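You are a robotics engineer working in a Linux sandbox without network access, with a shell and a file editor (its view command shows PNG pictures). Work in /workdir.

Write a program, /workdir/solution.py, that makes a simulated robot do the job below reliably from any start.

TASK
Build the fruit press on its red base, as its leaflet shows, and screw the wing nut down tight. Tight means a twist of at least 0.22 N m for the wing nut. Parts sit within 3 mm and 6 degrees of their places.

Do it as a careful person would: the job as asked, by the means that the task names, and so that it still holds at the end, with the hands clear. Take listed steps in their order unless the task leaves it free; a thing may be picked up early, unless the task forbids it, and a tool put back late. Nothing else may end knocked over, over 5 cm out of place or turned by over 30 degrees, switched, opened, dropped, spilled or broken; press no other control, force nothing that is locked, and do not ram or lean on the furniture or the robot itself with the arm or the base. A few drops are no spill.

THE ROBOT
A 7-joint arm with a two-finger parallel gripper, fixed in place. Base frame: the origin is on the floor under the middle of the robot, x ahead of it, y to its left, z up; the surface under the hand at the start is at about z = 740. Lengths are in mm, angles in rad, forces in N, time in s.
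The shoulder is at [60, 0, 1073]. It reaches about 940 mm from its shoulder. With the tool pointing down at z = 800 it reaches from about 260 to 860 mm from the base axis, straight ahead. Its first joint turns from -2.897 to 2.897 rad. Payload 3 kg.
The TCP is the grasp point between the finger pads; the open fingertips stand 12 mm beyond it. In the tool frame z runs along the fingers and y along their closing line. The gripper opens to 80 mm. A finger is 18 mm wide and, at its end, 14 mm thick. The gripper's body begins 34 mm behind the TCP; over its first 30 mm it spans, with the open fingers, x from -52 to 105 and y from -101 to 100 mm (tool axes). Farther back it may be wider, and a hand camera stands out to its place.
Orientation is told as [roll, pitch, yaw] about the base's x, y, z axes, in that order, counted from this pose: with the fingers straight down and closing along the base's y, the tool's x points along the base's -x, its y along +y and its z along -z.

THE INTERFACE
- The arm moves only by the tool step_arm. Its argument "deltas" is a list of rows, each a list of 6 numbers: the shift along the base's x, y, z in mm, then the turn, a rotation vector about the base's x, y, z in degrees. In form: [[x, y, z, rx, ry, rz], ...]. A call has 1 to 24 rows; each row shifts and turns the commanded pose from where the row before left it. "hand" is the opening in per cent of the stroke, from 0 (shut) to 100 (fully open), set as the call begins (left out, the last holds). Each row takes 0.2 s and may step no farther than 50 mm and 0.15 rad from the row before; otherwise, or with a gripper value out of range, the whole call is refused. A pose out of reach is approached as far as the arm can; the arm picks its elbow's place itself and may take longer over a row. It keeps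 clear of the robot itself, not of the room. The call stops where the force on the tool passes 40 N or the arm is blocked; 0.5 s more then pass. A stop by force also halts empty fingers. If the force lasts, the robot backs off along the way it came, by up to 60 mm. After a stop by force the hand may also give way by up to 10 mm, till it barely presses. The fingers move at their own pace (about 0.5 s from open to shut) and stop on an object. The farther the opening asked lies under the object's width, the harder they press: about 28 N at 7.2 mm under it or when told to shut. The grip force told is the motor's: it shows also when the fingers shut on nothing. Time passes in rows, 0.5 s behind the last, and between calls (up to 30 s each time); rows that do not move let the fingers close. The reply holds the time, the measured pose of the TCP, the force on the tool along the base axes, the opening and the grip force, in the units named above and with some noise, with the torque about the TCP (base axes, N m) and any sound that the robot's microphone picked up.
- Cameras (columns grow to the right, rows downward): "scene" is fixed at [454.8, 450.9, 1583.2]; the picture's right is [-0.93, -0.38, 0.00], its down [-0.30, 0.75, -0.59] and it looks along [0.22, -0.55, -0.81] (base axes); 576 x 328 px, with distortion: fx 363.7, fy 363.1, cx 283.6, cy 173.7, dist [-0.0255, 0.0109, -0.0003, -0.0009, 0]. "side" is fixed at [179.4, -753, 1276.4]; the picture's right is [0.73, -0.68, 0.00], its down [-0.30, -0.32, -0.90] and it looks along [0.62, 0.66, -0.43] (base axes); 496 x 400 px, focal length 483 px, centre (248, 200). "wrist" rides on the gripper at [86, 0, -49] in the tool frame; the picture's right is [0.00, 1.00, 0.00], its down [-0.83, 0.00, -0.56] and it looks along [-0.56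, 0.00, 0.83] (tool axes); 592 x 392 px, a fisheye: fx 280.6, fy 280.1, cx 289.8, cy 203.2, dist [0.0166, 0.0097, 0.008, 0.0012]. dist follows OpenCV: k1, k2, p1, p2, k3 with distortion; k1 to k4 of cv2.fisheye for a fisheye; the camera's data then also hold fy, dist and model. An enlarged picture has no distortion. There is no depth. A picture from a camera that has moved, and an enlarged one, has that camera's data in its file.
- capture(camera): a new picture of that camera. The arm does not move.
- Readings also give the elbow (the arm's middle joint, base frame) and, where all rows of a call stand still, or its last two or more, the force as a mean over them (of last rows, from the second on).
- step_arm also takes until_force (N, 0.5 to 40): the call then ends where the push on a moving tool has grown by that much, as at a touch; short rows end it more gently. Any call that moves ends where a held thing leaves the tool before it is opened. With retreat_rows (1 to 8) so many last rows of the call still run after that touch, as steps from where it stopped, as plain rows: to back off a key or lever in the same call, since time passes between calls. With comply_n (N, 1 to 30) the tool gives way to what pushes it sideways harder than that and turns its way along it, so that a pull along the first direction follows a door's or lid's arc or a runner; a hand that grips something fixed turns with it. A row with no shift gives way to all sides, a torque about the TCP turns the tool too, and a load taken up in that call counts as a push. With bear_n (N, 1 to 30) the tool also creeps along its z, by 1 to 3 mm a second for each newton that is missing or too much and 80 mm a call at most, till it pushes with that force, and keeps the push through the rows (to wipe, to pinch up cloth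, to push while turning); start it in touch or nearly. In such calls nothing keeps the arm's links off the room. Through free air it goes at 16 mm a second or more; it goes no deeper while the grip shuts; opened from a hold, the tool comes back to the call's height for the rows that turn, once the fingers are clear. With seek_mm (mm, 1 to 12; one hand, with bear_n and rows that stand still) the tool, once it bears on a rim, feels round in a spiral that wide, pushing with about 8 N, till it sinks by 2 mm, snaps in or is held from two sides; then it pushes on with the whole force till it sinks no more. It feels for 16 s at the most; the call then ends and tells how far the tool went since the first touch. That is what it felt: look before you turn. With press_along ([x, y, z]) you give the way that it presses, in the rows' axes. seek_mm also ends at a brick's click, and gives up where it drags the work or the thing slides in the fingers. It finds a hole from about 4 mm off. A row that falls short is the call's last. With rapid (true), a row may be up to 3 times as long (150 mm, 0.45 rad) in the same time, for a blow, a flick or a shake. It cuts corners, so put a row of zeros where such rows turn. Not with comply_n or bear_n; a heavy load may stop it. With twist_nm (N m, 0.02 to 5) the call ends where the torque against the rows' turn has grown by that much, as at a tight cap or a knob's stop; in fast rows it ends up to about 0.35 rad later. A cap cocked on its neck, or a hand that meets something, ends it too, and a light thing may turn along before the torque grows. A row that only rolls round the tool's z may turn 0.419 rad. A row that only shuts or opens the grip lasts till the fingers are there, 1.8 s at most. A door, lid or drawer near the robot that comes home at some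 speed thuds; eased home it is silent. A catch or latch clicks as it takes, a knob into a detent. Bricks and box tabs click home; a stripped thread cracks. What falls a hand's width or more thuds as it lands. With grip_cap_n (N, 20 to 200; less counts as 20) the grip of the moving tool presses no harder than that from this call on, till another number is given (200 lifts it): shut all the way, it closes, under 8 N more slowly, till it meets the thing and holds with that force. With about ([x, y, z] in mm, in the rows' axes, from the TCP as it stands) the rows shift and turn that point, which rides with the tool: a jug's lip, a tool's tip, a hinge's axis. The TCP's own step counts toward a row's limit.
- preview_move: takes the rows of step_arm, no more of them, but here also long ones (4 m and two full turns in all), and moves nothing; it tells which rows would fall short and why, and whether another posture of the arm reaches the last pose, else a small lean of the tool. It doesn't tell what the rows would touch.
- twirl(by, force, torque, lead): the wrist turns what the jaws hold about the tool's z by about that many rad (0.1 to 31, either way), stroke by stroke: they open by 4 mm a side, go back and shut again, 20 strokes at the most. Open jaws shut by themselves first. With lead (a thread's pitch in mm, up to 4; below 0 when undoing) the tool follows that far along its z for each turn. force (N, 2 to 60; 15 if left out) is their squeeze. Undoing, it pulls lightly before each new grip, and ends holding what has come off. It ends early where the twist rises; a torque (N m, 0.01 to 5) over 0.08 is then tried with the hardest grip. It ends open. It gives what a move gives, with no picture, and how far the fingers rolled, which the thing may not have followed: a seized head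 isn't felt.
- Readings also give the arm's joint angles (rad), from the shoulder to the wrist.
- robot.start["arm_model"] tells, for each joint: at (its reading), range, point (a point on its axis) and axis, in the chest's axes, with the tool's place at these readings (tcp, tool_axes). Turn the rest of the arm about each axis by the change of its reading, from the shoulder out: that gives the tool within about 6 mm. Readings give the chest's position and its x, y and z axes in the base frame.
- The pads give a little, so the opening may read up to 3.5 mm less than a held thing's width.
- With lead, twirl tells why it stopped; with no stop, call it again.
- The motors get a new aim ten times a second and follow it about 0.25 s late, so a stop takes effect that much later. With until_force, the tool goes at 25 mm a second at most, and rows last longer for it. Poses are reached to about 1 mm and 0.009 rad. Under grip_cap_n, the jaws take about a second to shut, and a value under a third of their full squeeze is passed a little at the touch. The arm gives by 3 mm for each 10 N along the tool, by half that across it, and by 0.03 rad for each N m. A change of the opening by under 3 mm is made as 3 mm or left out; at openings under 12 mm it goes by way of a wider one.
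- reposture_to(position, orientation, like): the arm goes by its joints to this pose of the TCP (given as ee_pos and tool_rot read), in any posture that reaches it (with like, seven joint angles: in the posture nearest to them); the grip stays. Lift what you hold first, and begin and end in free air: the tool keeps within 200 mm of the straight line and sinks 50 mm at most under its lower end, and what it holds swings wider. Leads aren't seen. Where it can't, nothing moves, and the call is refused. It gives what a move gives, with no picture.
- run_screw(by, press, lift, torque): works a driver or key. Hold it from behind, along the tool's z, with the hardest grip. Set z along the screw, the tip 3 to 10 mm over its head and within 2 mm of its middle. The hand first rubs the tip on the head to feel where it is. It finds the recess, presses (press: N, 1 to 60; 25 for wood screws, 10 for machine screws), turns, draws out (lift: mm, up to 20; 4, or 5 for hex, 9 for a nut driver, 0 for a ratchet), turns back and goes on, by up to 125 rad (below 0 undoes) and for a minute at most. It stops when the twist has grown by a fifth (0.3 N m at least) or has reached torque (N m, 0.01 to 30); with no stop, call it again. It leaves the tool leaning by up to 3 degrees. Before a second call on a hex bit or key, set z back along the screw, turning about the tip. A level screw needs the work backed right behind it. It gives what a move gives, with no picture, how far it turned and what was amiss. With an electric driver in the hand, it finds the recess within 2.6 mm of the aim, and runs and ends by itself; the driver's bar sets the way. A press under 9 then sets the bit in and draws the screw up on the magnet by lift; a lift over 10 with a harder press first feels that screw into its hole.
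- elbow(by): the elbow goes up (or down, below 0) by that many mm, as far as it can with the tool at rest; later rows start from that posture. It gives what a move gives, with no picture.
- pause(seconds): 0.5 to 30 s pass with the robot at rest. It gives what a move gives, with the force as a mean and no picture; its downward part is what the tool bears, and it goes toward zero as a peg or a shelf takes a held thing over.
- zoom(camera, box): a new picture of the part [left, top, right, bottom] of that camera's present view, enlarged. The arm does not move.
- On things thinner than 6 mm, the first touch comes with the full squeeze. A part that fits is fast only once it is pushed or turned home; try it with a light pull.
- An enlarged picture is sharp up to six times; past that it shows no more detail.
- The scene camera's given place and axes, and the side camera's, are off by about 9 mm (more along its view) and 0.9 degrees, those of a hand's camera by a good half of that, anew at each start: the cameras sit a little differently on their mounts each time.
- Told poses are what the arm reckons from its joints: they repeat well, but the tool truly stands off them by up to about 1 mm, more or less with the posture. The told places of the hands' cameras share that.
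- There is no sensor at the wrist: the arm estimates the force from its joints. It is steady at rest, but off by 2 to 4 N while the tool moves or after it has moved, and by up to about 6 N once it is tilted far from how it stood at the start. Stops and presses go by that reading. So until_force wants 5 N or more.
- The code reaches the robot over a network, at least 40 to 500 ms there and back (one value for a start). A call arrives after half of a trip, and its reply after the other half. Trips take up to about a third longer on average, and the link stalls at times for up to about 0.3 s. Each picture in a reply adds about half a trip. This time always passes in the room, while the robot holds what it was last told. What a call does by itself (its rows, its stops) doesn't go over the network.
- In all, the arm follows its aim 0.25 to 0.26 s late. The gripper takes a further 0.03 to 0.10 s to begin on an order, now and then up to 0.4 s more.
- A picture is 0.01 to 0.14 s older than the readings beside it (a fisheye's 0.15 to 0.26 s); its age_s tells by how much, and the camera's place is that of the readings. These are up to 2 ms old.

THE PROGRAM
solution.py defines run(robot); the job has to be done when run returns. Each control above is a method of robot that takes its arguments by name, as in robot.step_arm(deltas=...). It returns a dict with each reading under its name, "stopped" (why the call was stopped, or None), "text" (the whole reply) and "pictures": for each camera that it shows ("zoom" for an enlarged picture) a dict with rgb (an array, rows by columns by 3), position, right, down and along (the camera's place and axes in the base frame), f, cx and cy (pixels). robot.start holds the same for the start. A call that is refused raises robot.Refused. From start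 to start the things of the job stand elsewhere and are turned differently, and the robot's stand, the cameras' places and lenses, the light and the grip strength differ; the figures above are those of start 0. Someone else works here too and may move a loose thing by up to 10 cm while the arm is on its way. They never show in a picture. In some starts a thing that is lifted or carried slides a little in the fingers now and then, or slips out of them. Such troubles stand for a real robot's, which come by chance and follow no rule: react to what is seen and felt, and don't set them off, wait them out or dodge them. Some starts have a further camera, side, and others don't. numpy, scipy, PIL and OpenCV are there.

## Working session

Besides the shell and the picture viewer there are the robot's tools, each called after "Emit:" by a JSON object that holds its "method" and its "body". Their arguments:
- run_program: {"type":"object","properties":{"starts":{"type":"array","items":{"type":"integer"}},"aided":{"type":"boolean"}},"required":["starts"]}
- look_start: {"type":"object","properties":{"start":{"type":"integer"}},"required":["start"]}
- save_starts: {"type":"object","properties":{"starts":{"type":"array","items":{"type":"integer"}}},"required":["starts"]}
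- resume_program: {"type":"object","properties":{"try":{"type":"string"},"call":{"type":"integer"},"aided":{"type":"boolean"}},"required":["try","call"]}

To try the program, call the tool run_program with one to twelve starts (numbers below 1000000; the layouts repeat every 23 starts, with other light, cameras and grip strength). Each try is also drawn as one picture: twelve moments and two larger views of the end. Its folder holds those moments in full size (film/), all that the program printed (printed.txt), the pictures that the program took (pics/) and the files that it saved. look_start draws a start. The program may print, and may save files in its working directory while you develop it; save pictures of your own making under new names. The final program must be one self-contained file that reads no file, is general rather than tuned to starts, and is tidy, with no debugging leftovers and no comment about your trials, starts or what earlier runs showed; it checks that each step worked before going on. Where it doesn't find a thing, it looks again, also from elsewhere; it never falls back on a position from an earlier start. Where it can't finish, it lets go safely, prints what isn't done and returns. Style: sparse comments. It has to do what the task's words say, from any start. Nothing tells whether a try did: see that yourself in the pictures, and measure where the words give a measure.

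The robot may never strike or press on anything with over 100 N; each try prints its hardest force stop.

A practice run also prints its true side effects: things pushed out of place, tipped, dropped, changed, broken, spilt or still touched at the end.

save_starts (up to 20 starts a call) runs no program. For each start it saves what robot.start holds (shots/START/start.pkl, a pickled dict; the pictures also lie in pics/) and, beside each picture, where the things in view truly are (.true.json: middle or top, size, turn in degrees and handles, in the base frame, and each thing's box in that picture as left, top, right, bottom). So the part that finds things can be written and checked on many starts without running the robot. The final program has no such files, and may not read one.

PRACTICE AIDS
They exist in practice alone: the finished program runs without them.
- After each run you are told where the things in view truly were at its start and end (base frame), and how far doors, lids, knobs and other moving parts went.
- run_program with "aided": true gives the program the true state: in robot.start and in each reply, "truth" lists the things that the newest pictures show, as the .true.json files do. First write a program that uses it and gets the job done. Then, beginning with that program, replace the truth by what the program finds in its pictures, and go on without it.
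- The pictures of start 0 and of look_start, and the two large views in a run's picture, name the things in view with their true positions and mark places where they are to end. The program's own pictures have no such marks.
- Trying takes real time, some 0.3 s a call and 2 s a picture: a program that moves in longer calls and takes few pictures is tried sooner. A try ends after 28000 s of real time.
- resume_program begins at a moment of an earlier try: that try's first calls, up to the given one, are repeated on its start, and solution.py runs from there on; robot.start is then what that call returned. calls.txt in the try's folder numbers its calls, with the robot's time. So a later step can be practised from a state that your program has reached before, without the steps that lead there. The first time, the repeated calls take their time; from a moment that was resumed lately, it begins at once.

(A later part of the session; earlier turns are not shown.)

```bash
cd /workdir; ls; ls runs | tail -30; wc -l src/*; cat build.py; cat src/a_head.py src/b_view.py
```

```text
build.py
dev
mont.py
pics
runs
shots
solution.py
src
start0
019_start0
020_start0
020_start1
021_start0
021_start1
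021_start2
022_start1
023_start10
023_start11
023_start3
023_start4
023_start5
023_start6
023_start7
023_start8
023_start9
024_start1
024_start3
024_start4
024_start6
024_start7
024_start8
025_start0
025_start1
025_start11
025_start3
025_start4
025_start5
025_start7
025_start8
   67 src/a_head.py
  166 src/b_view.py
  105 src/c_parts.py
  110 src/d_arm.py
  198 src/e_bench.py
  314 src/f_job.py
   38 src/z_dbg.py
  998 total
import glob, sys, re
a = sys.argv[1:]
final = 'final' in a
parts = [open(f).read().strip('\n') for f in sorted(glob.glob('/workdir/src/*.py')) if not (final and 'z_dbg' in f)]
text = '\n\n\n'.join(parts) + '\n'
if final: text = ''.join(l for l in text.splitlines(True) if not l.rstrip().endswith('#dbg'))
if 'resume' in a:
    run, step = a[a.index('resume') + 1:][:2]
    name, clock, state = [l.strip().split('|') for l in open(f'/workdir/runs/{run}/states.txt') if l.startswith(step + '|')][0]
    calls = [l.split() for l in open(f'/workdir/runs/{run}/calls.txt') if l[0].isdigit()]
    print('resume', run, 'call', min(calls, key=lambda c: abs(float(c[1]) - float(clock))), clock)
    text += 'RESUME = %r\n' % state
for f in a:
    if f.endswith('.py'): text += open(f).read()
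open('/workdir/solution.py', 'w').write(text); compile(text, 'solution.py', 'exec'); print(len(text.splitlines()), 'lines')
"""Builds the fruit press on its base and screws the wing nut down tight.

Things are found by fitting their edges to enlarged pictures of the wrist camera.
Lengths are in mm; the hand's orientation is (yaw, pitch, roll) with the yaw unwrapped.
"""
from dataclasses import dataclass
from functools import cached_property
from itertools import product

import cv2
import numpy as np
from scipy.optimize import least_squares
from scipy.spatial.transform import Rotation

UP = np.array([0., 0., 1.])
SHOULDER = np.array([60., 0., 1073.])
CAMERA_AT = np.array([86., 0., -49.])
CAMERA_AXES = np.array([[0, 1, 0], [-.8267, 0, -.5626], [-.5626, 0, .8267]]).T
YAW_RANGE = (-1.9, 3.3)
SIGHT = .39
CLEAR = 190.


class GiveUp(Exception):
    """The job can't be finished."""


class Missed(Exception):
    """A step failed and may be tried again."""


class Dropped(Missed):
    def __init__(self, where):
        super().__init__('it slipped out of the fingers')
        self.where = where


def turn(yaw, pitch=0., roll=0.):
    return Rotation.from_euler('xyz', [roll, pitch, yaw]).as_matrix()


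def tool_axes(angles):
    return turn(*angles) * [-1, 1, -1]


def heading(angle):
    return np.array([np.cos(angle), np.sin(angle), 0.])


def azimuth(p):
    return np.arctan2(p[1] - SHOULDER[1], p[0] - SHOULDER[0])


def apart(a, b):
    return np.hypot(a[0] - b[0], a[1] - b[1])


def level(p, z):
    return np.array([p[0], p[1], z])


def yaws_like(yaw, period, p):
    """The yaws, a whole number of periods from this one, that the wrist can take at p."""
    low, high = azimuth(p) + np.array(YAW_RANGE)
    return np.arange(low + (yaw - low) % period, high, period)


# ---------------------------------------------------------------- pictures
# A shape is an array of edge points, each row a place and a tangent.

def circle(radius, z, count=None):
    a = np.linspace(0, 2 * np.pi, count or int(16 + radius), endpoint=False)
    return np.c_[radius * np.cos(a), radius * np.sin(a), 0 * a + z, -np.sin(a), np.cos(a), 0 * a]


def line(a, b, count):
    a, b = np.array(a, float), np.array(b, float)
    return np.c_[np.linspace(a, b, count + 2)[1:-1], np.tile((b - a) / np.linalg.norm(b - a), (count, 1))]


def oblong(x, y, z, counts=(3, 5)):
    corners = np.array([[-x, -y, z], [x, -y, z], [x, y, z], [-x, y, z]])
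    return np.vstack([line(corners[i - 1], corners[i], counts[1 - i % 2]) for i in range(4)])


def box(middle, half, counts):
    """A box's twelve edges; each point also has the outward direction between the two faces that meet there."""
    edges = []
    for k, a, b in product(range(3), (-1, 1), (-1, 1)):
        corner, end = np.roll([0, a, b], k), np.roll([1, 0, 0], k) * half
        edge = line(middle + corner * half - end, middle + corner * half + end, counts[k])
        edges.append(np.c_[edge, np.tile(corner / np.sqrt(2), (counts[k], 1))])
    return np.vstack(edges)


def placed(shape, p, axes=np.eye(3)):
    """The shape at p with these axes; both may be arrays of many."""
    moved = shape.reshape(-1, 3) @ np.swapaxes(axes, -1, -2)
    moved = moved.reshape(moved.shape[:-2] + shape.shape)
    return moved + (np.expand_dims(np.asarray(p, float) + np.zeros(3), -2) @ np.eye(3, shape.shape[1]))


def outline(shape, eye):
    """The edges of a placed box that bound it as seen from eye; the others lose their tangent."""
    sight, along, outward = eye - shape[..., :3], shape[..., 3:6], shape[..., 6:]
    across = (sight ** 2).sum(-1) - (sight * along).sum(-1) ** 2
    return np.concatenate([shape[..., :3], along * ((sight * outward).sum(-1) ** 2 < across / 2)[..., None]], -1)


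def sample(image, pixels):
    return cv2.remap(image, pixels.astype(np.float32), None, cv2.INTER_LINEAR, borderMode=cv2.BORDER_REPLICATE)


def grain(image, blur, noise):
    """The directions of an image's edges, as complex numbers of twice their angle."""
    image = cv2.GaussianBlur(image, (0, 0), blur)
    slope = cv2.Sobel(image, -1, 1, 0) / 8 + 1j * cv2.Sobel(image, -1, 0, 1) / 8
    return (-(slope ** 2).sum(2) / ((np.abs(slope) ** 2).sum(2) + noise)).astype(np.complex64)


class View:
    """An enlarged wrist picture; mount corrects the camera's place (mm) and turn (0.01 rad) on the hand."""

    def __init__(self, picture, tcp, opening, mount):
        self.rgb = picture['rgb'].astype(np.float32)
        self.soft = cv2.GaussianBlur(np.sqrt(self.rgb * 255), (0, 0), .8)
        self.f = picture['f']
        self.middle = np.array([picture['cx'], picture['cy']]) - .5
        self.told = Rotation.from_matrix(np.array([picture[k] for k in ('right', 'down', 'along')]).T).as_matrix()
        self.tcp, self.tool, self.opening = tcp, self.told @ CAMERA_AXES.T, opening
        self.remount(mount)

    def remount(self, mount):
        self.axes = self.told @ Rotation.from_rotvec(mount[3:] / 100).as_matrix()
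        self.eye = self.tcp + self.tool @ (CAMERA_AT + mount[:3])

    def pixels(self, points):
        q = (points - self.eye) @ self.axes
        return self.f * q[..., :2] / np.maximum(q[..., 2:], 1e-3) + self.middle

    def shows(self, points):
        """Which points lie in the picture and not behind the hand."""
        u = self.pixels(points)
        inside = ((u > 3) & (u < np.array(self.rgb.shape[1::-1]) - 4)).all(-1)
        eye, ends = (self.eye - self.tcp) @ self.tool, (points - self.tcp) @ self.tool
        x, y, z = np.moveaxis(eye + (ends - eye) * ((eye[0] - 9) / np.maximum(eye[0] - ends[..., :1], 1e-3)), -1, 0)
        beside = np.abs(y) - self.opening / 2
        return inside & ~((ends[..., 0] < 9) & ((z < -30) | (z < 14) & (beside > -2) & (beside < 24)))

    def visible(self, shape):
        return self.shows(shape[..., :3]) & shape[..., 3:].any(-1)

    def colour(self, points):
        """The middling tint at the points, against the picture's grey: log(red / green), log(green / blue)."""
        everywhere, here = (-np.diff(np.log(rgb.reshape(-1, 3) + 4))
                            for rgb in (self.rgb[::6, ::6], sample(self.rgb, self.pixels(points)[None])))
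        grey = np.vstack([everywhere[np.abs(everywhere).max(1) < .22], [0, 0]])
        return np.median(here, 0) - np.median(grey, 0)

    def edges(self, shape, reach):
        """For each edge point the likeliest picture edge within reach pixels, its normal, and whether there is one."""
        u = self.pixels(shape[:, :3])
        along = self.pixels(shape[:, :3] + shape[:, 3:] * .05) - u
        along /= np.linalg.norm(along, axis=1, keepdims=True) + 1e-9
        normal = along[:, ::-1] * [1, -1]
        offsets = np.arange(-reach - 2, reach + 2.01, .5)
        across = u[:, None] + normal[:, None] * offsets[:, None]
        profile = np.mean([sample(self.soft, across + along[:, None] * k) for k in (-1.5, 0, 1.5)], 0)
        slope = np.linalg.norm(profile[:, 2:] - profile[:, :-2], axis=2)
        peak = (slope[:, 1:-1] >= slope[:, 2:]) & (slope[:, 1:-1] > slope[:, :-2])
        best = (peak * np.sqrt(slope[:, 1:-1]) * np.exp(-(offsets[2:-2] / reach) ** 2)).argmax(1)
        rows = np.arange(len(u))
        a, b, c = (slope[rows, best + i] for i in range(3))
        off = offsets[best + 2] + .25 * (a - c) / np.minimum(a - 2 * b + c, -1e-6)
        return u + normal * off[:, None], normal, peak[rows, best] & (b > 1.5) & self.visible(shape)

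    @cached_property
    def directions(self):
        field = grain(self.soft, 1.2, 3)
        return np.dstack([field.real, field.imag])

    def agreement(self, shapes):
        """For each of many shapes, how well the picture's edges run along it, up to 1."""
        u = self.pixels(shapes[..., :3])
        along = (self.pixels(shapes[..., :3] + shapes[..., 3:] * .05) - u) @ [1, -1j]
        seen = sample(self.directions, u) @ [1, 1j]
        return (seen * along ** 2 / (np.abs(along) ** 2 + 1e-9)).real.sum(-1) / np.maximum((along != 0).sum(-1), 1)

    def search(self, shape, centre, half, yaws, count):
        """The best places of an upright shape on the level of centre, as (score, place, yaw)."""
        cell = 1.5 if half > 60 else 1.
        margin, n = int(np.hypot(*shape[:, :2].T).max() / cell) + 2, int(half / cell)
        steps = np.arange(-n - margin, n + margin + 1) * cell
        grid = np.dstack(np.meshgrid(steps, steps) + (np.zeros((len(steps),) * 2),)) + centre
        grains = {z: grain(sample(self.soft, self.pixels(grid + UP * z)), .6, 20) * self.shows(grid + UP * z)
                  for z in np.unique(shape[:, 2])}
        scores = np.zeros((len(yaws), 2 * n + 1, 2 * n + 1), np.float32)
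        for score, yaw in zip(scores, yaws):
            for x, y, z, tx, ty, _ in placed(shape, 0, turn(yaw)):
                i, j = margin + round(y / cell), margin + round(x / cell)
                window = grains[min(grains, key=lambda k: abs(k - z))][i:i + 2 * n + 1, j:j + 2 * n + 1]
                score += (window * np.complex64((tx - 1j * ty) ** 2 / len(shape))).real
        best = scores.max(0)
        peaks = np.argwhere((best == cv2.dilate(best, np.ones((9, 9)))) & (best > .1))
        peaks = sorted(peaks, key=lambda at: -best[tuple(at)])[:count]
        return [(best[i, j], grid[i + margin, j + margin], yaws[scores[:, i, j].argmax()]) for i, j in peaks]


def fit(views, model, start, spread, reaches=(3, 1.5, 1, 1)):
    """Moves the numbers of model(numbers, view) till its edges lie on the pictures' edges; reaches are in mm.

    Returns the numbers and the share of the visible edge points that found their edge.
    """
    x = start = np.array(start, float)
    for reach in reaches:
        found, shown = [], 0
        for view in views:
            shape = model(x, view)
            scale = view.f / ((shape[:, :3].mean(0) - view.eye) @ view.axes[:, 2])
            found.append(view.edges(shape, np.clip(reach * scale, 2, 40)) + (np.clip(scale, 1.5, 4),))
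            shown += view.visible(shape).sum()

        def misses(x):
            gaps = [((view.pixels(model(x, view)[:, :3]) - u) * normal).sum(1)[ok] / scale
                    for view, (u, normal, ok, scale) in zip(views, found)]
            return np.concatenate(gaps)

        def costs(x, soft=max(.25, reach / 5)):
            gaps = misses(x) / soft
            return np.r_[np.sign(gaps) * np.sqrt(np.log1p(gaps ** 2)), (x - start) / spread]

        x = least_squares(costs, x, x_scale=spread, max_nfev=8).x
    return x, (np.abs(misses(x)) < .5).sum() / max(shown, shape[:, 3:].any(1).sum() / 3)
```

```bash
cd /workdir; cat src/c_parts.py src/d_arm.py
```

```text
# ---------------------------------------------------------------- the parts
# Heights count from a part's foot; seats, the spindle's tip and the pockets' rim from the table.

@dataclass(eq=False)
class Kind:
    name: str
    radius: float
    height: float
    shape: np.ndarray
    face: np.ndarray
    tints: tuple
    width: float = 0.
    grip_height: float = 0.
    seats: tuple = ()
    yaws: tuple = (0.,)
    least_score: float = .65

    def spot(self, view, centre, half, count=6):
        """The parts of this kind that the view shows standing round centre."""
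        parts = []
        for score, p, yaw in view.search(self.shape, centre, half, self.yaws, count):
            tint = view.colour(placed(self.face, p, turn(yaw))[:, :3])
            if score > self.least_score and all(low < t < high for t, (low, high) in zip(tint, self.tints)):
                x, _ = fit([view], lambda x, _: placed(self.shape, level(x, p[2]), turn(x[2])),
                           [p[0], p[1], yaw], [2, 2, .1], (2, 1, 1))
                parts.append(Part(self, level(x, p[2]), x[2], score))
        return parts


@dataclass(eq=False)
class Part:
    kind: Kind
    p: np.ndarray
    yaw: float = 0.
    score: float = 0.


def circles(*rings):
    return np.vstack([circle(*ring) for ring in rings])


RED, GREY, WOOD = ((.35, 4), (-.3, .8)), ((-.15, .12), (-.2, .15)), ((0, .6), (.1, 1.6))
TIP, RIM, POCKET_RADIUS, POCKET_STEP = 162., 44.2, 46., np.pi / 5
RACK_FLOOR, POCKET_FLOOR = 5.7, 29.5
STAVE_TOP = np.vstack([oblong(4, 10, 85, (2, 7))] + [line([-4, y, 50], [-4, y, 84], 8) for y in (-11, 11)])
STAVE_FRONT = np.vstack([line([-4, y, 0], [-4, y, 70], 14) for y in (-11, 11)]
                        + [line([x, -9, z], [x, 9, z], n) for x, z, n in ((-5, 1, 14), (-5, 84, 5), (-4, 85, 8), (4, 85, 12))])
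RACK_PLACES = [np.array([x, y, RACK_FLOOR]) for x in (-23, 23) for y in range(-76, 77, 38)]
POCKETS = np.vstack([placed(oblong(6.6, 12.6, RIM, (2, 4)), POCKET_RADIUS * heading(a), turn(a))
                     for a in np.arange(10) * POCKET_STEP])
SPOUT = np.vstack([line([77, 12 * s, 40], [100, 7.5 * s, 40], 8) for s in (-1, 1)])
WING_TOPS = np.vstack([line([13 * s, y, 21], [28 * s, y, 21], 5) for s, y in product((-1, 1), (-3.7, 3.7))]
                      + [line([28 * s, -4, 21], [28 * s, 4, 21], 2) for s in (-1, 1)])
WINGS = np.array([edge for s in (-1, 1) for edge in box([20.1 * s, 0, 15.3], [8.1, 4.35, 5.6], (5, 2, 3)) if abs(edge[0]) > 13])

BASE = Kind('red base', 77, 45, np.vstack([POCKETS, circles((57, RIM), (36.9, RIM), (76, 40))]), circle(55, RIM), RED,
            yaws=np.arange(0, POCKET_STEP, .07), least_score=.55)
RACK = Kind('rack', 100, 20, np.vstack([placed(oblong(5, 10.5, 85, (1, 3)), p) for p in RACK_PLACES]
                                       + [oblong(46, 95, 20, (14, 20))]), oblong(40, 85, 20), WOOD,
            yaws=np.arange(0, np.pi, .05), least_score=.4)
STAVE = Kind('stave', 12, 85, STAVE_FRONT, oblong(2, 8, 85), WOOD, 22)
HOOP = Kind('top hoop', 56.5, 13, circles((55.8, 13), (37.1, 13)), circle(46, 13), RED, 20, 17, (107,))
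PLATE = Kind('pressing plate', 35.5, 26, circles((35, 12), (14.1, 26), (7.4, 26)), circle(27, 12),
             ((.08, .6), (.03, .55)), 30, 26, (46,))
STRAINER = Kind('strainer', 34, 16, circles((34, 2.5), (10.3, 16), (6.9, 16)), circle(25, 2.5), GREY, 22, 18, (30,))
BLOCK = Kind('pressing block', 24, 24, circles((22.7, 24), (8.5, 24)), circle(16, 24),
             ((-.05, .35), (-.03, .65)), 48, 19, (72, 96), least_score=.8)
COLLAR = Kind('thrust collar', 15, 9, circles((14.4, 9), (7.5, 9)), circle(11, 9), ((-.1, .5), (.45, 4)), 30, 14, (120,))
NUT = Kind('wing nut', 29, 22, np.vstack([circles((11.6, 22), (6.7, 22)), WING_TOPS]), circle(9, 22),
           ((-.3, .3), (-.3, .3)), 25, 17, (129,), np.arange(0, np.pi, .13), .5)
LOOSE = HOOP, PLATE, STRAINER, BLOCK, COLLAR, NUT


@dataclass
class Hold:
    """A part in the hand: upright at this pitch, its foot then at offset (ahead, left, up) from the TCP."""
    kind: Kind
    offset: np.ndarray
    pitch: float

    def tcp(self, foot, yaw):
        return foot - turn(yaw) @ self.offset

    def measured(self, view):
        """The hold as the view shows it after any slide or swing between the pads, and the share of edges that agree."""
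        hand, start = view.tool * [-1, 1, -1], np.r_[self.offset, self.pitch]

        def model(x, _):
            axes = hand @ turn(0, -x[3])
            return placed(self.kind.shape, view.tcp + axes @ x[:3], axes)

        def odds(x):
            return -np.sum(np.log1p(((x - start) / [1.5, 9, 5, .1]) ** 2), -1) / 40

        slides = np.array(list(product(np.arange(-4, 4.1), [0], np.arange(-12, 2.5, .6), [0])))
        guesses = []
        for swing in np.arange(-.4, .4, .7 / max(self.kind.height, self.kind.radius)):
            xs = start + slides + [0, 0, 0, swing]
            moves = slides[:, None, :3] @ (hand @ turn(0, -xs[0, 3])).T
            scores = view.agreement(model(start + [0, 0, 0, swing], view) + np.dstack([moves, 0 * moves])) + odds(xs)
            guesses.append((scores.max(), xs[scores.argmax()]))
        guesses = [start] + [x for _, x in sorted(guesses, key=lambda guess: -guess[0])[:3]]
        x, share = max((fit([view], model, x, [1, .5, 1.5, .03], (1.2, .8, .8)) for x in guesses),
                       key=lambda result: result[1] + odds(result[0]))
        return Hold(self.kind, x[:3], x[3]), share
# ---------------------------------------------------------------- the arm

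class Arm:
    """p and angles are measured; aim is the commanded pose, round which they scatter from call to call."""

    def __init__(self, robot):
        self.robot = robot
        self.mount = np.zeros(6)
        self.read(robot.start)
        self.aim = np.r_[self.p, self.angles]
        picture = robot.capture(camera='wrist')['pictures']['wrist']
        self.lens = picture['f'], np.array([picture['cx'], picture['cy']]), picture['rgb'].shape[1::-1]

    def read(self, reply):
        self.reply = reply
        self.p = np.array(reply['ee_pos'], float)
        self.opening = reply['opening']
        roll, pitch, yaw = reply['tool_rot']
        near = azimuth(self.p) - reply['joint angles'][6]
        self.angles = np.array([near + (yaw - near + np.pi) % (2 * np.pi) - np.pi, pitch, roll])

    def go(self, p, angles=None, opening=None, pace=45., twist=.14, rows=1, **options):
        """Moves straight to the pose, by at most pace mm and twist rad a row; tells whether it got there."""
        goal = np.r_[p, self.aim[3:] if angles is None else angles]
        way = goal - self.aim
        count = max(rows, int(max(np.linalg.norm(way[:3]) / pace, (abs(way[3]) + np.hypot(*way[4:])) / twist)) + 1)
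        poses = np.linspace(self.aim, goal, count + 1)
        if opening is not None:
            options['hand'] = float(np.clip(opening / .8, 0, 100))
        for i in range(0, count, 24):
            piece = poses[i:i + 25]
            deltas = [np.r_[b[:3] - a[:3], Rotation.from_matrix(turn(*b[3:]) @ turn(*a[3:]).T).as_rotvec(degrees=True)].tolist()
                      for a, b in zip(piece, piece[1:])]
            self.read(self.robot.step_arm(deltas=deltas, **options))
            note(self, deltas, options)  #dbg
            off = np.r_[self.p, self.angles] - piece[-1]
            arrived = not self.reply['stopped'] and 'short by' not in self.reply['text']
            self.aim = piece[-1] + off * (.2 if arrived and 'bear_n' not in options else 1)
            if 'left the tool' in self.reply['text']:
                raise Dropped(self.p)
            if not arrived:
                return False
        return True

    def shift(self, way, **options):
        return self.go(self.aim[:3] + way, **options)

    def rise(self, z, **options):
        return self.p[2] > z - 1 or self.go(level(self.aim, z), **options)

    def feel_in(self, top, depth, enough, asides):
        """Lowers the TCP from top by depth; where it touches before it has sunk enough, tries again a little aside."""
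        for aside in asides:
            start = top + turn(self.aim[3]) @ np.r_[aside, 0]
            self.go(start)
            if self.go(start - UP * depth, pace=3, until_force=7) or self.p[2] < top[2] - enough:
                return True
            dbg('touched %.1f of %.1f' % (top[2] - self.p[2], depth), np.array(aside))  #dbg
            self.go(start)
        return False

    def grip(self, opening):
        self.shift(0, opening=opening, rows=2)

    def view(self, target, radius):
        """An enlarged wrist picture of the ball of that radius round target."""
        self.shift(0)
        f, middle, size = self.lens
        axes = tool_axes(self.angles)
        q = (target - self.p - axes @ CAMERA_AT) @ axes @ CAMERA_AXES
        side = np.hypot(q[0], q[1]) + 1e-9
        half = np.clip(f * np.arctan(radius / np.linalg.norm(q)), 50, 170)
        centre = np.clip(middle + f * np.arctan2(side, q[2]) * q[:2] / side, half, np.array(size) - half)
        reply = self.robot.zoom(camera='wrist', box=np.r_[centre - half, centre + half].round(2).tolist())
        keep(self, reply, target, radius)  #dbg
        return View(reply['pictures']['zoom'], self.p, self.opening, self.mount)


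def in_reach(p, angles):
    along = tool_axes(angles)[:, 2]
    flange = p - 207 * along
    back = SHOULDER - flange
    back -= (back @ along) * along
    return 250 < np.linalg.norm(flange + 88 * back / np.linalg.norm(back) - SHOULDER) < 706 and apart(p, SHOULDER) > 230


def reachable(p, angles):
    return in_reach(p, angles) and YAW_RANGE[0] - .03 <= angles[0] - azimuth(p) <= YAW_RANGE[1] + .03


def slab(xs, ys, zs, spacing=6.):
    return np.array(list(product(*(np.linspace(a, b, int(np.ceil(abs(b - a) / spacing)) + 1) for a, b in (xs, ys, zs)))))


BODY = np.vstack([slab((-19, 19), (-101, 101), (-34, -34)), slab((-32, 32), (-101, 101), (-52, -52)),
                  slab((-53, -30), (-14, 14), (-46.5, -46.5)), slab((75, 107), (-25, 25), (-44, -44)),
                  slab((32, 75), (-25, 25), (-58, -58)), slab((-53, 107), (-25, 25), (-85, -85), 12),
                  slab((-35, 35), (-101, 101), (-100, -100), 14)])
FINGER = np.vstack([slab((-9, 9), (0, thickness), (z, z), 4.5)
                    for z, thickness in ((12, 14), (2, 15.5), (-7.5, 18), (-16, 22), (-25, 25), (-33, 28))])


def hand_points(p, angles, opening):
    finger = FINGER + [0, opening / 2, 0]
    return np.vstack([BODY, finger, finger * [1, -1, 1]]) @ tool_axes(angles).T + p


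def dip(pitch):
    """How far the lowest corner of the fingertips hangs under the TCP."""
    return 12 * np.cos(pitch) + 9 * abs(np.sin(pitch))
```

```bash
cd /workdir; cat src/e_bench.py
```

```text
# ---------------------------------------------------------------- the bench: what lies where, and safe ways over it

class Bench:
    def __init__(self, arm):
        self.arm = arm
        self.table = 740.
        self.base = self.rack = None
        self.loose, self.racked = [], []
        self.wanted = {kind: len(kind.seats) for kind in LOOSE}
        self.fixed = []

    def on_base(self, height):
        return self.base.p + UP * height

    def pocket(self, k):
        """The middle of a pocket's floor and the direction in which it lies from the spindle."""
        angle = self.base.yaw + k * POCKET_STEP
        return self.on_base(POCKET_FLOOR) + POCKET_RADIUS * heading(angle), angle

    def posts(self, skip=()):
        """Everything known to stand on the table, as upright cylinders: x, y, radius, top."""
        posts = list(self.fixed)
        for part in self.loose + self.racked:
            if part not in skip:
                posts += posts_of(part)
        return np.array(posts).reshape(-1, 4)

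    def room(self, p, angles, opening, posts):
        """The gap between the hand and the posts or the leaflet, which leans behind the base."""
        if self.base is None:
            return np.inf
        points = hand_points(p, angles, opening)
        x, y, z = (points - self.base.p).T
        gap = np.maximum(np.minimum(165 + .55 * z, 205) - x, z - 290).min()
        posts = posts[(np.hypot(*(posts[:, :2] - p[:2]).T) < posts[:, 2] + 170) & (posts[:, 3] > points[:, 2].min() - 30)]
        beside = np.hypot(points[:, :1] - posts[:, 0], points[:, 1:2] - posts[:, 1]) - posts[:, 2]
        above = points[:, 2:] - posts[:, 3]
        return np.where((beside > 0) & (above > 0), np.hypot(beside, above), np.maximum(beside, above)).min(initial=gap)

    def lowest(self, p, angles, opening):
        """The lowest TCP height, over p or at it, that leaves the hand free."""
        posts, z = self.posts(), p[2]
        while self.room(level(p, z), angles, opening, posts) < 1.2 and z < self.table + TIP + 20:
            z += .5
        return z

    def aloft(self, p, angles, height):
        """A place high over p, drawn back till the hand can turn there."""
        q = level(p, max(p[2], self.table + height))
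        if self.base is not None and q[2] < self.table + 320:
            q[0] = min(q[0], self.base.p[0] + 85)
        while apart(q, SHOULDER) > 450 and not in_reach(q, angles):
            q -= 8 * heading(azimuth(q))
        return q

    def travel(self, p, angles, hang=0., opening=None):
        """Goes to the pose, straight if that way is free, else over the top; hang is how far a held part hangs down."""
        arm, angles, posts = self.arm, np.asarray(angles, float), self.posts()
        n = int(max(np.linalg.norm(p - arm.p) / 20, np.abs(angles - arm.angles).max() / .15)) + 2
        way = zip(np.linspace(arm.p, p, n), np.linspace(arm.angles, angles, n))
        width = max(arm.opening, opening or 0)
        if hang or not all(reachable(*pose) and self.room(*pose, width, posts) > 12 for pose in way):
            height = TIP + 22 + max(hang, 20)
            arm.rise(self.table + CLEAR)
            for stop in (arm.p, arm.angles), (p, angles):
                arm.go(self.aloft(*stop, height), stop[1], opening=opening)
            if apart(arm.p, p) > 5 and p[2] < arm.p[2] - 5:
                arm.go(level(p, max(p[2], self.table + CLEAR)), angles)
        if not arm.go(p, angles, opening=opening):
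            raise Missed('the hand did not get where it was sent')

    def look(self, target, radius, distance, yaw=None, lean=.2, aside=0.):
        """A view of target from that distance, as near to that yaw and lean from the upright as the arm can."""
        yaw = azimuth(target) if yaw is None else yaw
        posts = self.posts()
        options = product(np.arange(-8, 9) * .4, lean + np.arange(-2, 6) * .1)
        for swing, slant in sorted(options, key=lambda o: abs(o[0]) + 4 * abs(o[1] - lean)):
            angles = yaw + swing, SIGHT - slant, 0.
            p = target + turn(angles[0], -slant) @ [0, aside, distance] - tool_axes(angles) @ CAMERA_AT
            if reachable(p, angles) and self.room(p, angles, 80, posts) > 15:
                self.travel(p, angles, opening=80)
                return self.arm.view(target, radius)
        raise Missed('no place to look from')

    def find_base(self):
        for x, y in product((640, 420, 800), (-100, 230, -430, 560)):
            target = np.array([x, y, self.table])
            for base in BASE.spot(self.look(target, 230, 440), target, 240, 1):
                if self.calibrate(base):
                    return
        raise GiveUp('the red base was not found')

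    def calibrate(self, base):
        """Fits the base's place and the camera's mount together to views from all round."""
        self.base, self.fixed = base, [(*base.p[:2], 15, self.table + TIP + 10)]
        views, pixels = [], []
        for distance, swing, lean in ((300, 0, .2), (230, -1.5, .5), (230, 0, .65), (380, 1.2, .35), (230, 1.5, .05), (240, 2.8, .35)):
            view = self.look(self.on_base(RIM), 85, distance, azimuth(base.p) + swing, lean)
            sightings = [seen for z in range(-20, 21, 5) for seen in BASE.spot(view, base.p + UP * z, 28, 1)]
            if sightings:
                seen = max(sightings, key=lambda seen: seen.score)
                yaw = base.yaw + (seen.yaw - base.yaw + POCKET_STEP / 2) % POCKET_STEP - POCKET_STEP / 2
                x, share = fit([view], lambda x, _: placed(BASE.shape, x[:3], turn(x[3])), [*seen.p, yaw], [5, 5, 10, .1])
                dbg('base', x, round(seen.score, 2), round(share, 2))  #dbg
                if share > .6:
                    views.append(view)
                    pixels.append(view.pixels(placed(BASE.shape, x[:3], turn(x[3]))[:, :3]))
        if len(views) < 4:
            self.base, self.fixed = None, []
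            return False

        def model(x, view):
            view.remount(x[4:])
            return placed(BASE.shape, x[:3], turn(x[3]))

        def misses(x):
            return np.concatenate([view.pixels(model(x, view)[:, :3]) - u for view, u in zip(views, pixels)]).ravel()

        x = least_squares(misses, np.r_[base.p, base.yaw, np.zeros(6)], loss='soft_l1').x
        x, share = fit(views, model, x, [5, 5, 5, .1, 5, 5, 5, 1, 1, 1], (1.5, 1, 1))
        dbg('calibrated', x, share)  #dbg
        self.base, self.arm.mount, self.table = Part(BASE, x[:3], x[3]), x[4:], x[2]
        for view in views:
            view.remount(x[4:])
        spout = max(x[3] + np.arange(10) * POCKET_STEP, key=lambda yaw: sum(
            fit([view], lambda d, _: placed(SPOUT, x[:3], turn(yaw + d[0])), [0], [.005], (1.5,))[1] for view in views))
        dbg('spout', spout)  #dbg
        self.fixed = [(*(x[:3] + out * heading(spout + side))[:2], radius, self.table + top) for out, side, radius, top in (
            (0, 0, 5.5, TIP), (0, 0, 77, RIM), (82, 0, 12, 40), (93, 0, 9, 40), (80, np.pi / 2, 13, 12), (80, -np.pi / 2, 13, 12))]
        return True

    def take_stock(self, sightings):
        """Keeps the best of the sightings that can be the parts still wanted; older knowledge fills the gaps."""
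        kept = []
        for parts in sightings, self.loose:
            for part in sorted(parts, key=lambda part: (LOOSE.index(part.kind), -part.score)):
                x, y, _ = part.p - self.base.p
                if (x < 170 and abs(y) < 545 and np.hypot(x, y) > 55
                        and sum(other.kind is part.kind for other in kept) < self.wanted[part.kind]
                        and all(apart(part.p, other.p) > .6 * (part.kind.radius + other.kind.radius) for other in kept)):
                    kept.append(part)
        self.loose = kept
        dbg('stock', [(p.kind.name.split()[-1], p.p[:2].round(1).tolist(), round(float(p.score), 2)) for p in kept])  #dbg

    def sightings(self, view, centre, half):
        return [part for kind in LOOSE if self.wanted[kind] for part in kind.spot(view, centre, half)]

    def look_round(self, p):
        centre = level(p, self.table)
        self.take_stock(self.sightings(self.look(centre, 160, 380, self.arm.angles[0]), centre, 170))

    def survey(self, attempt=0):
        """Looks over the whole work area, from other places at each attempt."""
        sightings, racks = [], []
        aside, swing = ((0, 0), (90, .9), (-90, -.9))[attempt % 3]
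        columns = np.array([-360, -120, 120, 360]) + aside
        for x, y in [(30, y) for y in columns] + [(-200 - abs(aside), y) for y in columns[::-1]]:
            centre = self.base.p + [x, y, 0]
            centre[0] = max(centre[0], 330)
            view = self.look(centre, 210, 420, azimuth(centre) + swing)
            sightings += self.sightings(view, centre, 220)
            if self.rack is None:
                racks += RACK.spot(view, centre, 220)
        self.take_stock(sightings)
        for rack in sorted(racks, key=lambda rack: -rack.score)[:3]:
            if self.rack is None:
                self.measure_rack(rack)

    def measure_rack(self, guess):
        view = self.look(guess.p + UP * 55, 125, 350)
        for rack in RACK.spot(view, guess.p, 90, 1):
            dbg('rack', rack.p, rack.yaw, rack.score)  #dbg
            if rack.score > .5:
                self.rack, yaw = rack, (rack.yaw - azimuth(rack.p) + np.pi / 2) % np.pi - np.pi / 2 + azimuth(rack.p)
                self.racked = [Part(STAVE, rack.p + turn(yaw) @ place, yaw) for place in RACK_PLACES]
                self.fixed += [(*stave.p[:2], 27, self.table + RACK.height) for stave in self.racked]

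    def locate(self, kind):
        for attempt in range(1, 5):
            parts = [part for part in self.loose if part.kind is kind]
            if parts:
                return parts[0]
            if attempt < 4:
                self.survey(attempt)
        raise GiveUp(f'the {kind.name} was not found')


def posts_of(part):
    top, kind = part.p[2] + part.kind.height, part.kind
    if kind is STAVE:
        spots = [(0, y, 5) for y in (-6, 0, 6)]
    elif kind is NUT:
        spots = [(0, 0, 12.5)] + [(x, 0, 5) for x in (-24, -16, 16, 24)]
    elif kind is HOOP:
        spots = [(*point[:2], 10) for point in circle(46.5, 0, 30)]
    else:
        spots = [(0, 0, kind.radius)]
    return [(*(part.p + turn(part.yaw) @ [x, y, 0])[:2], radius, top) for x, y, radius in spots]
```

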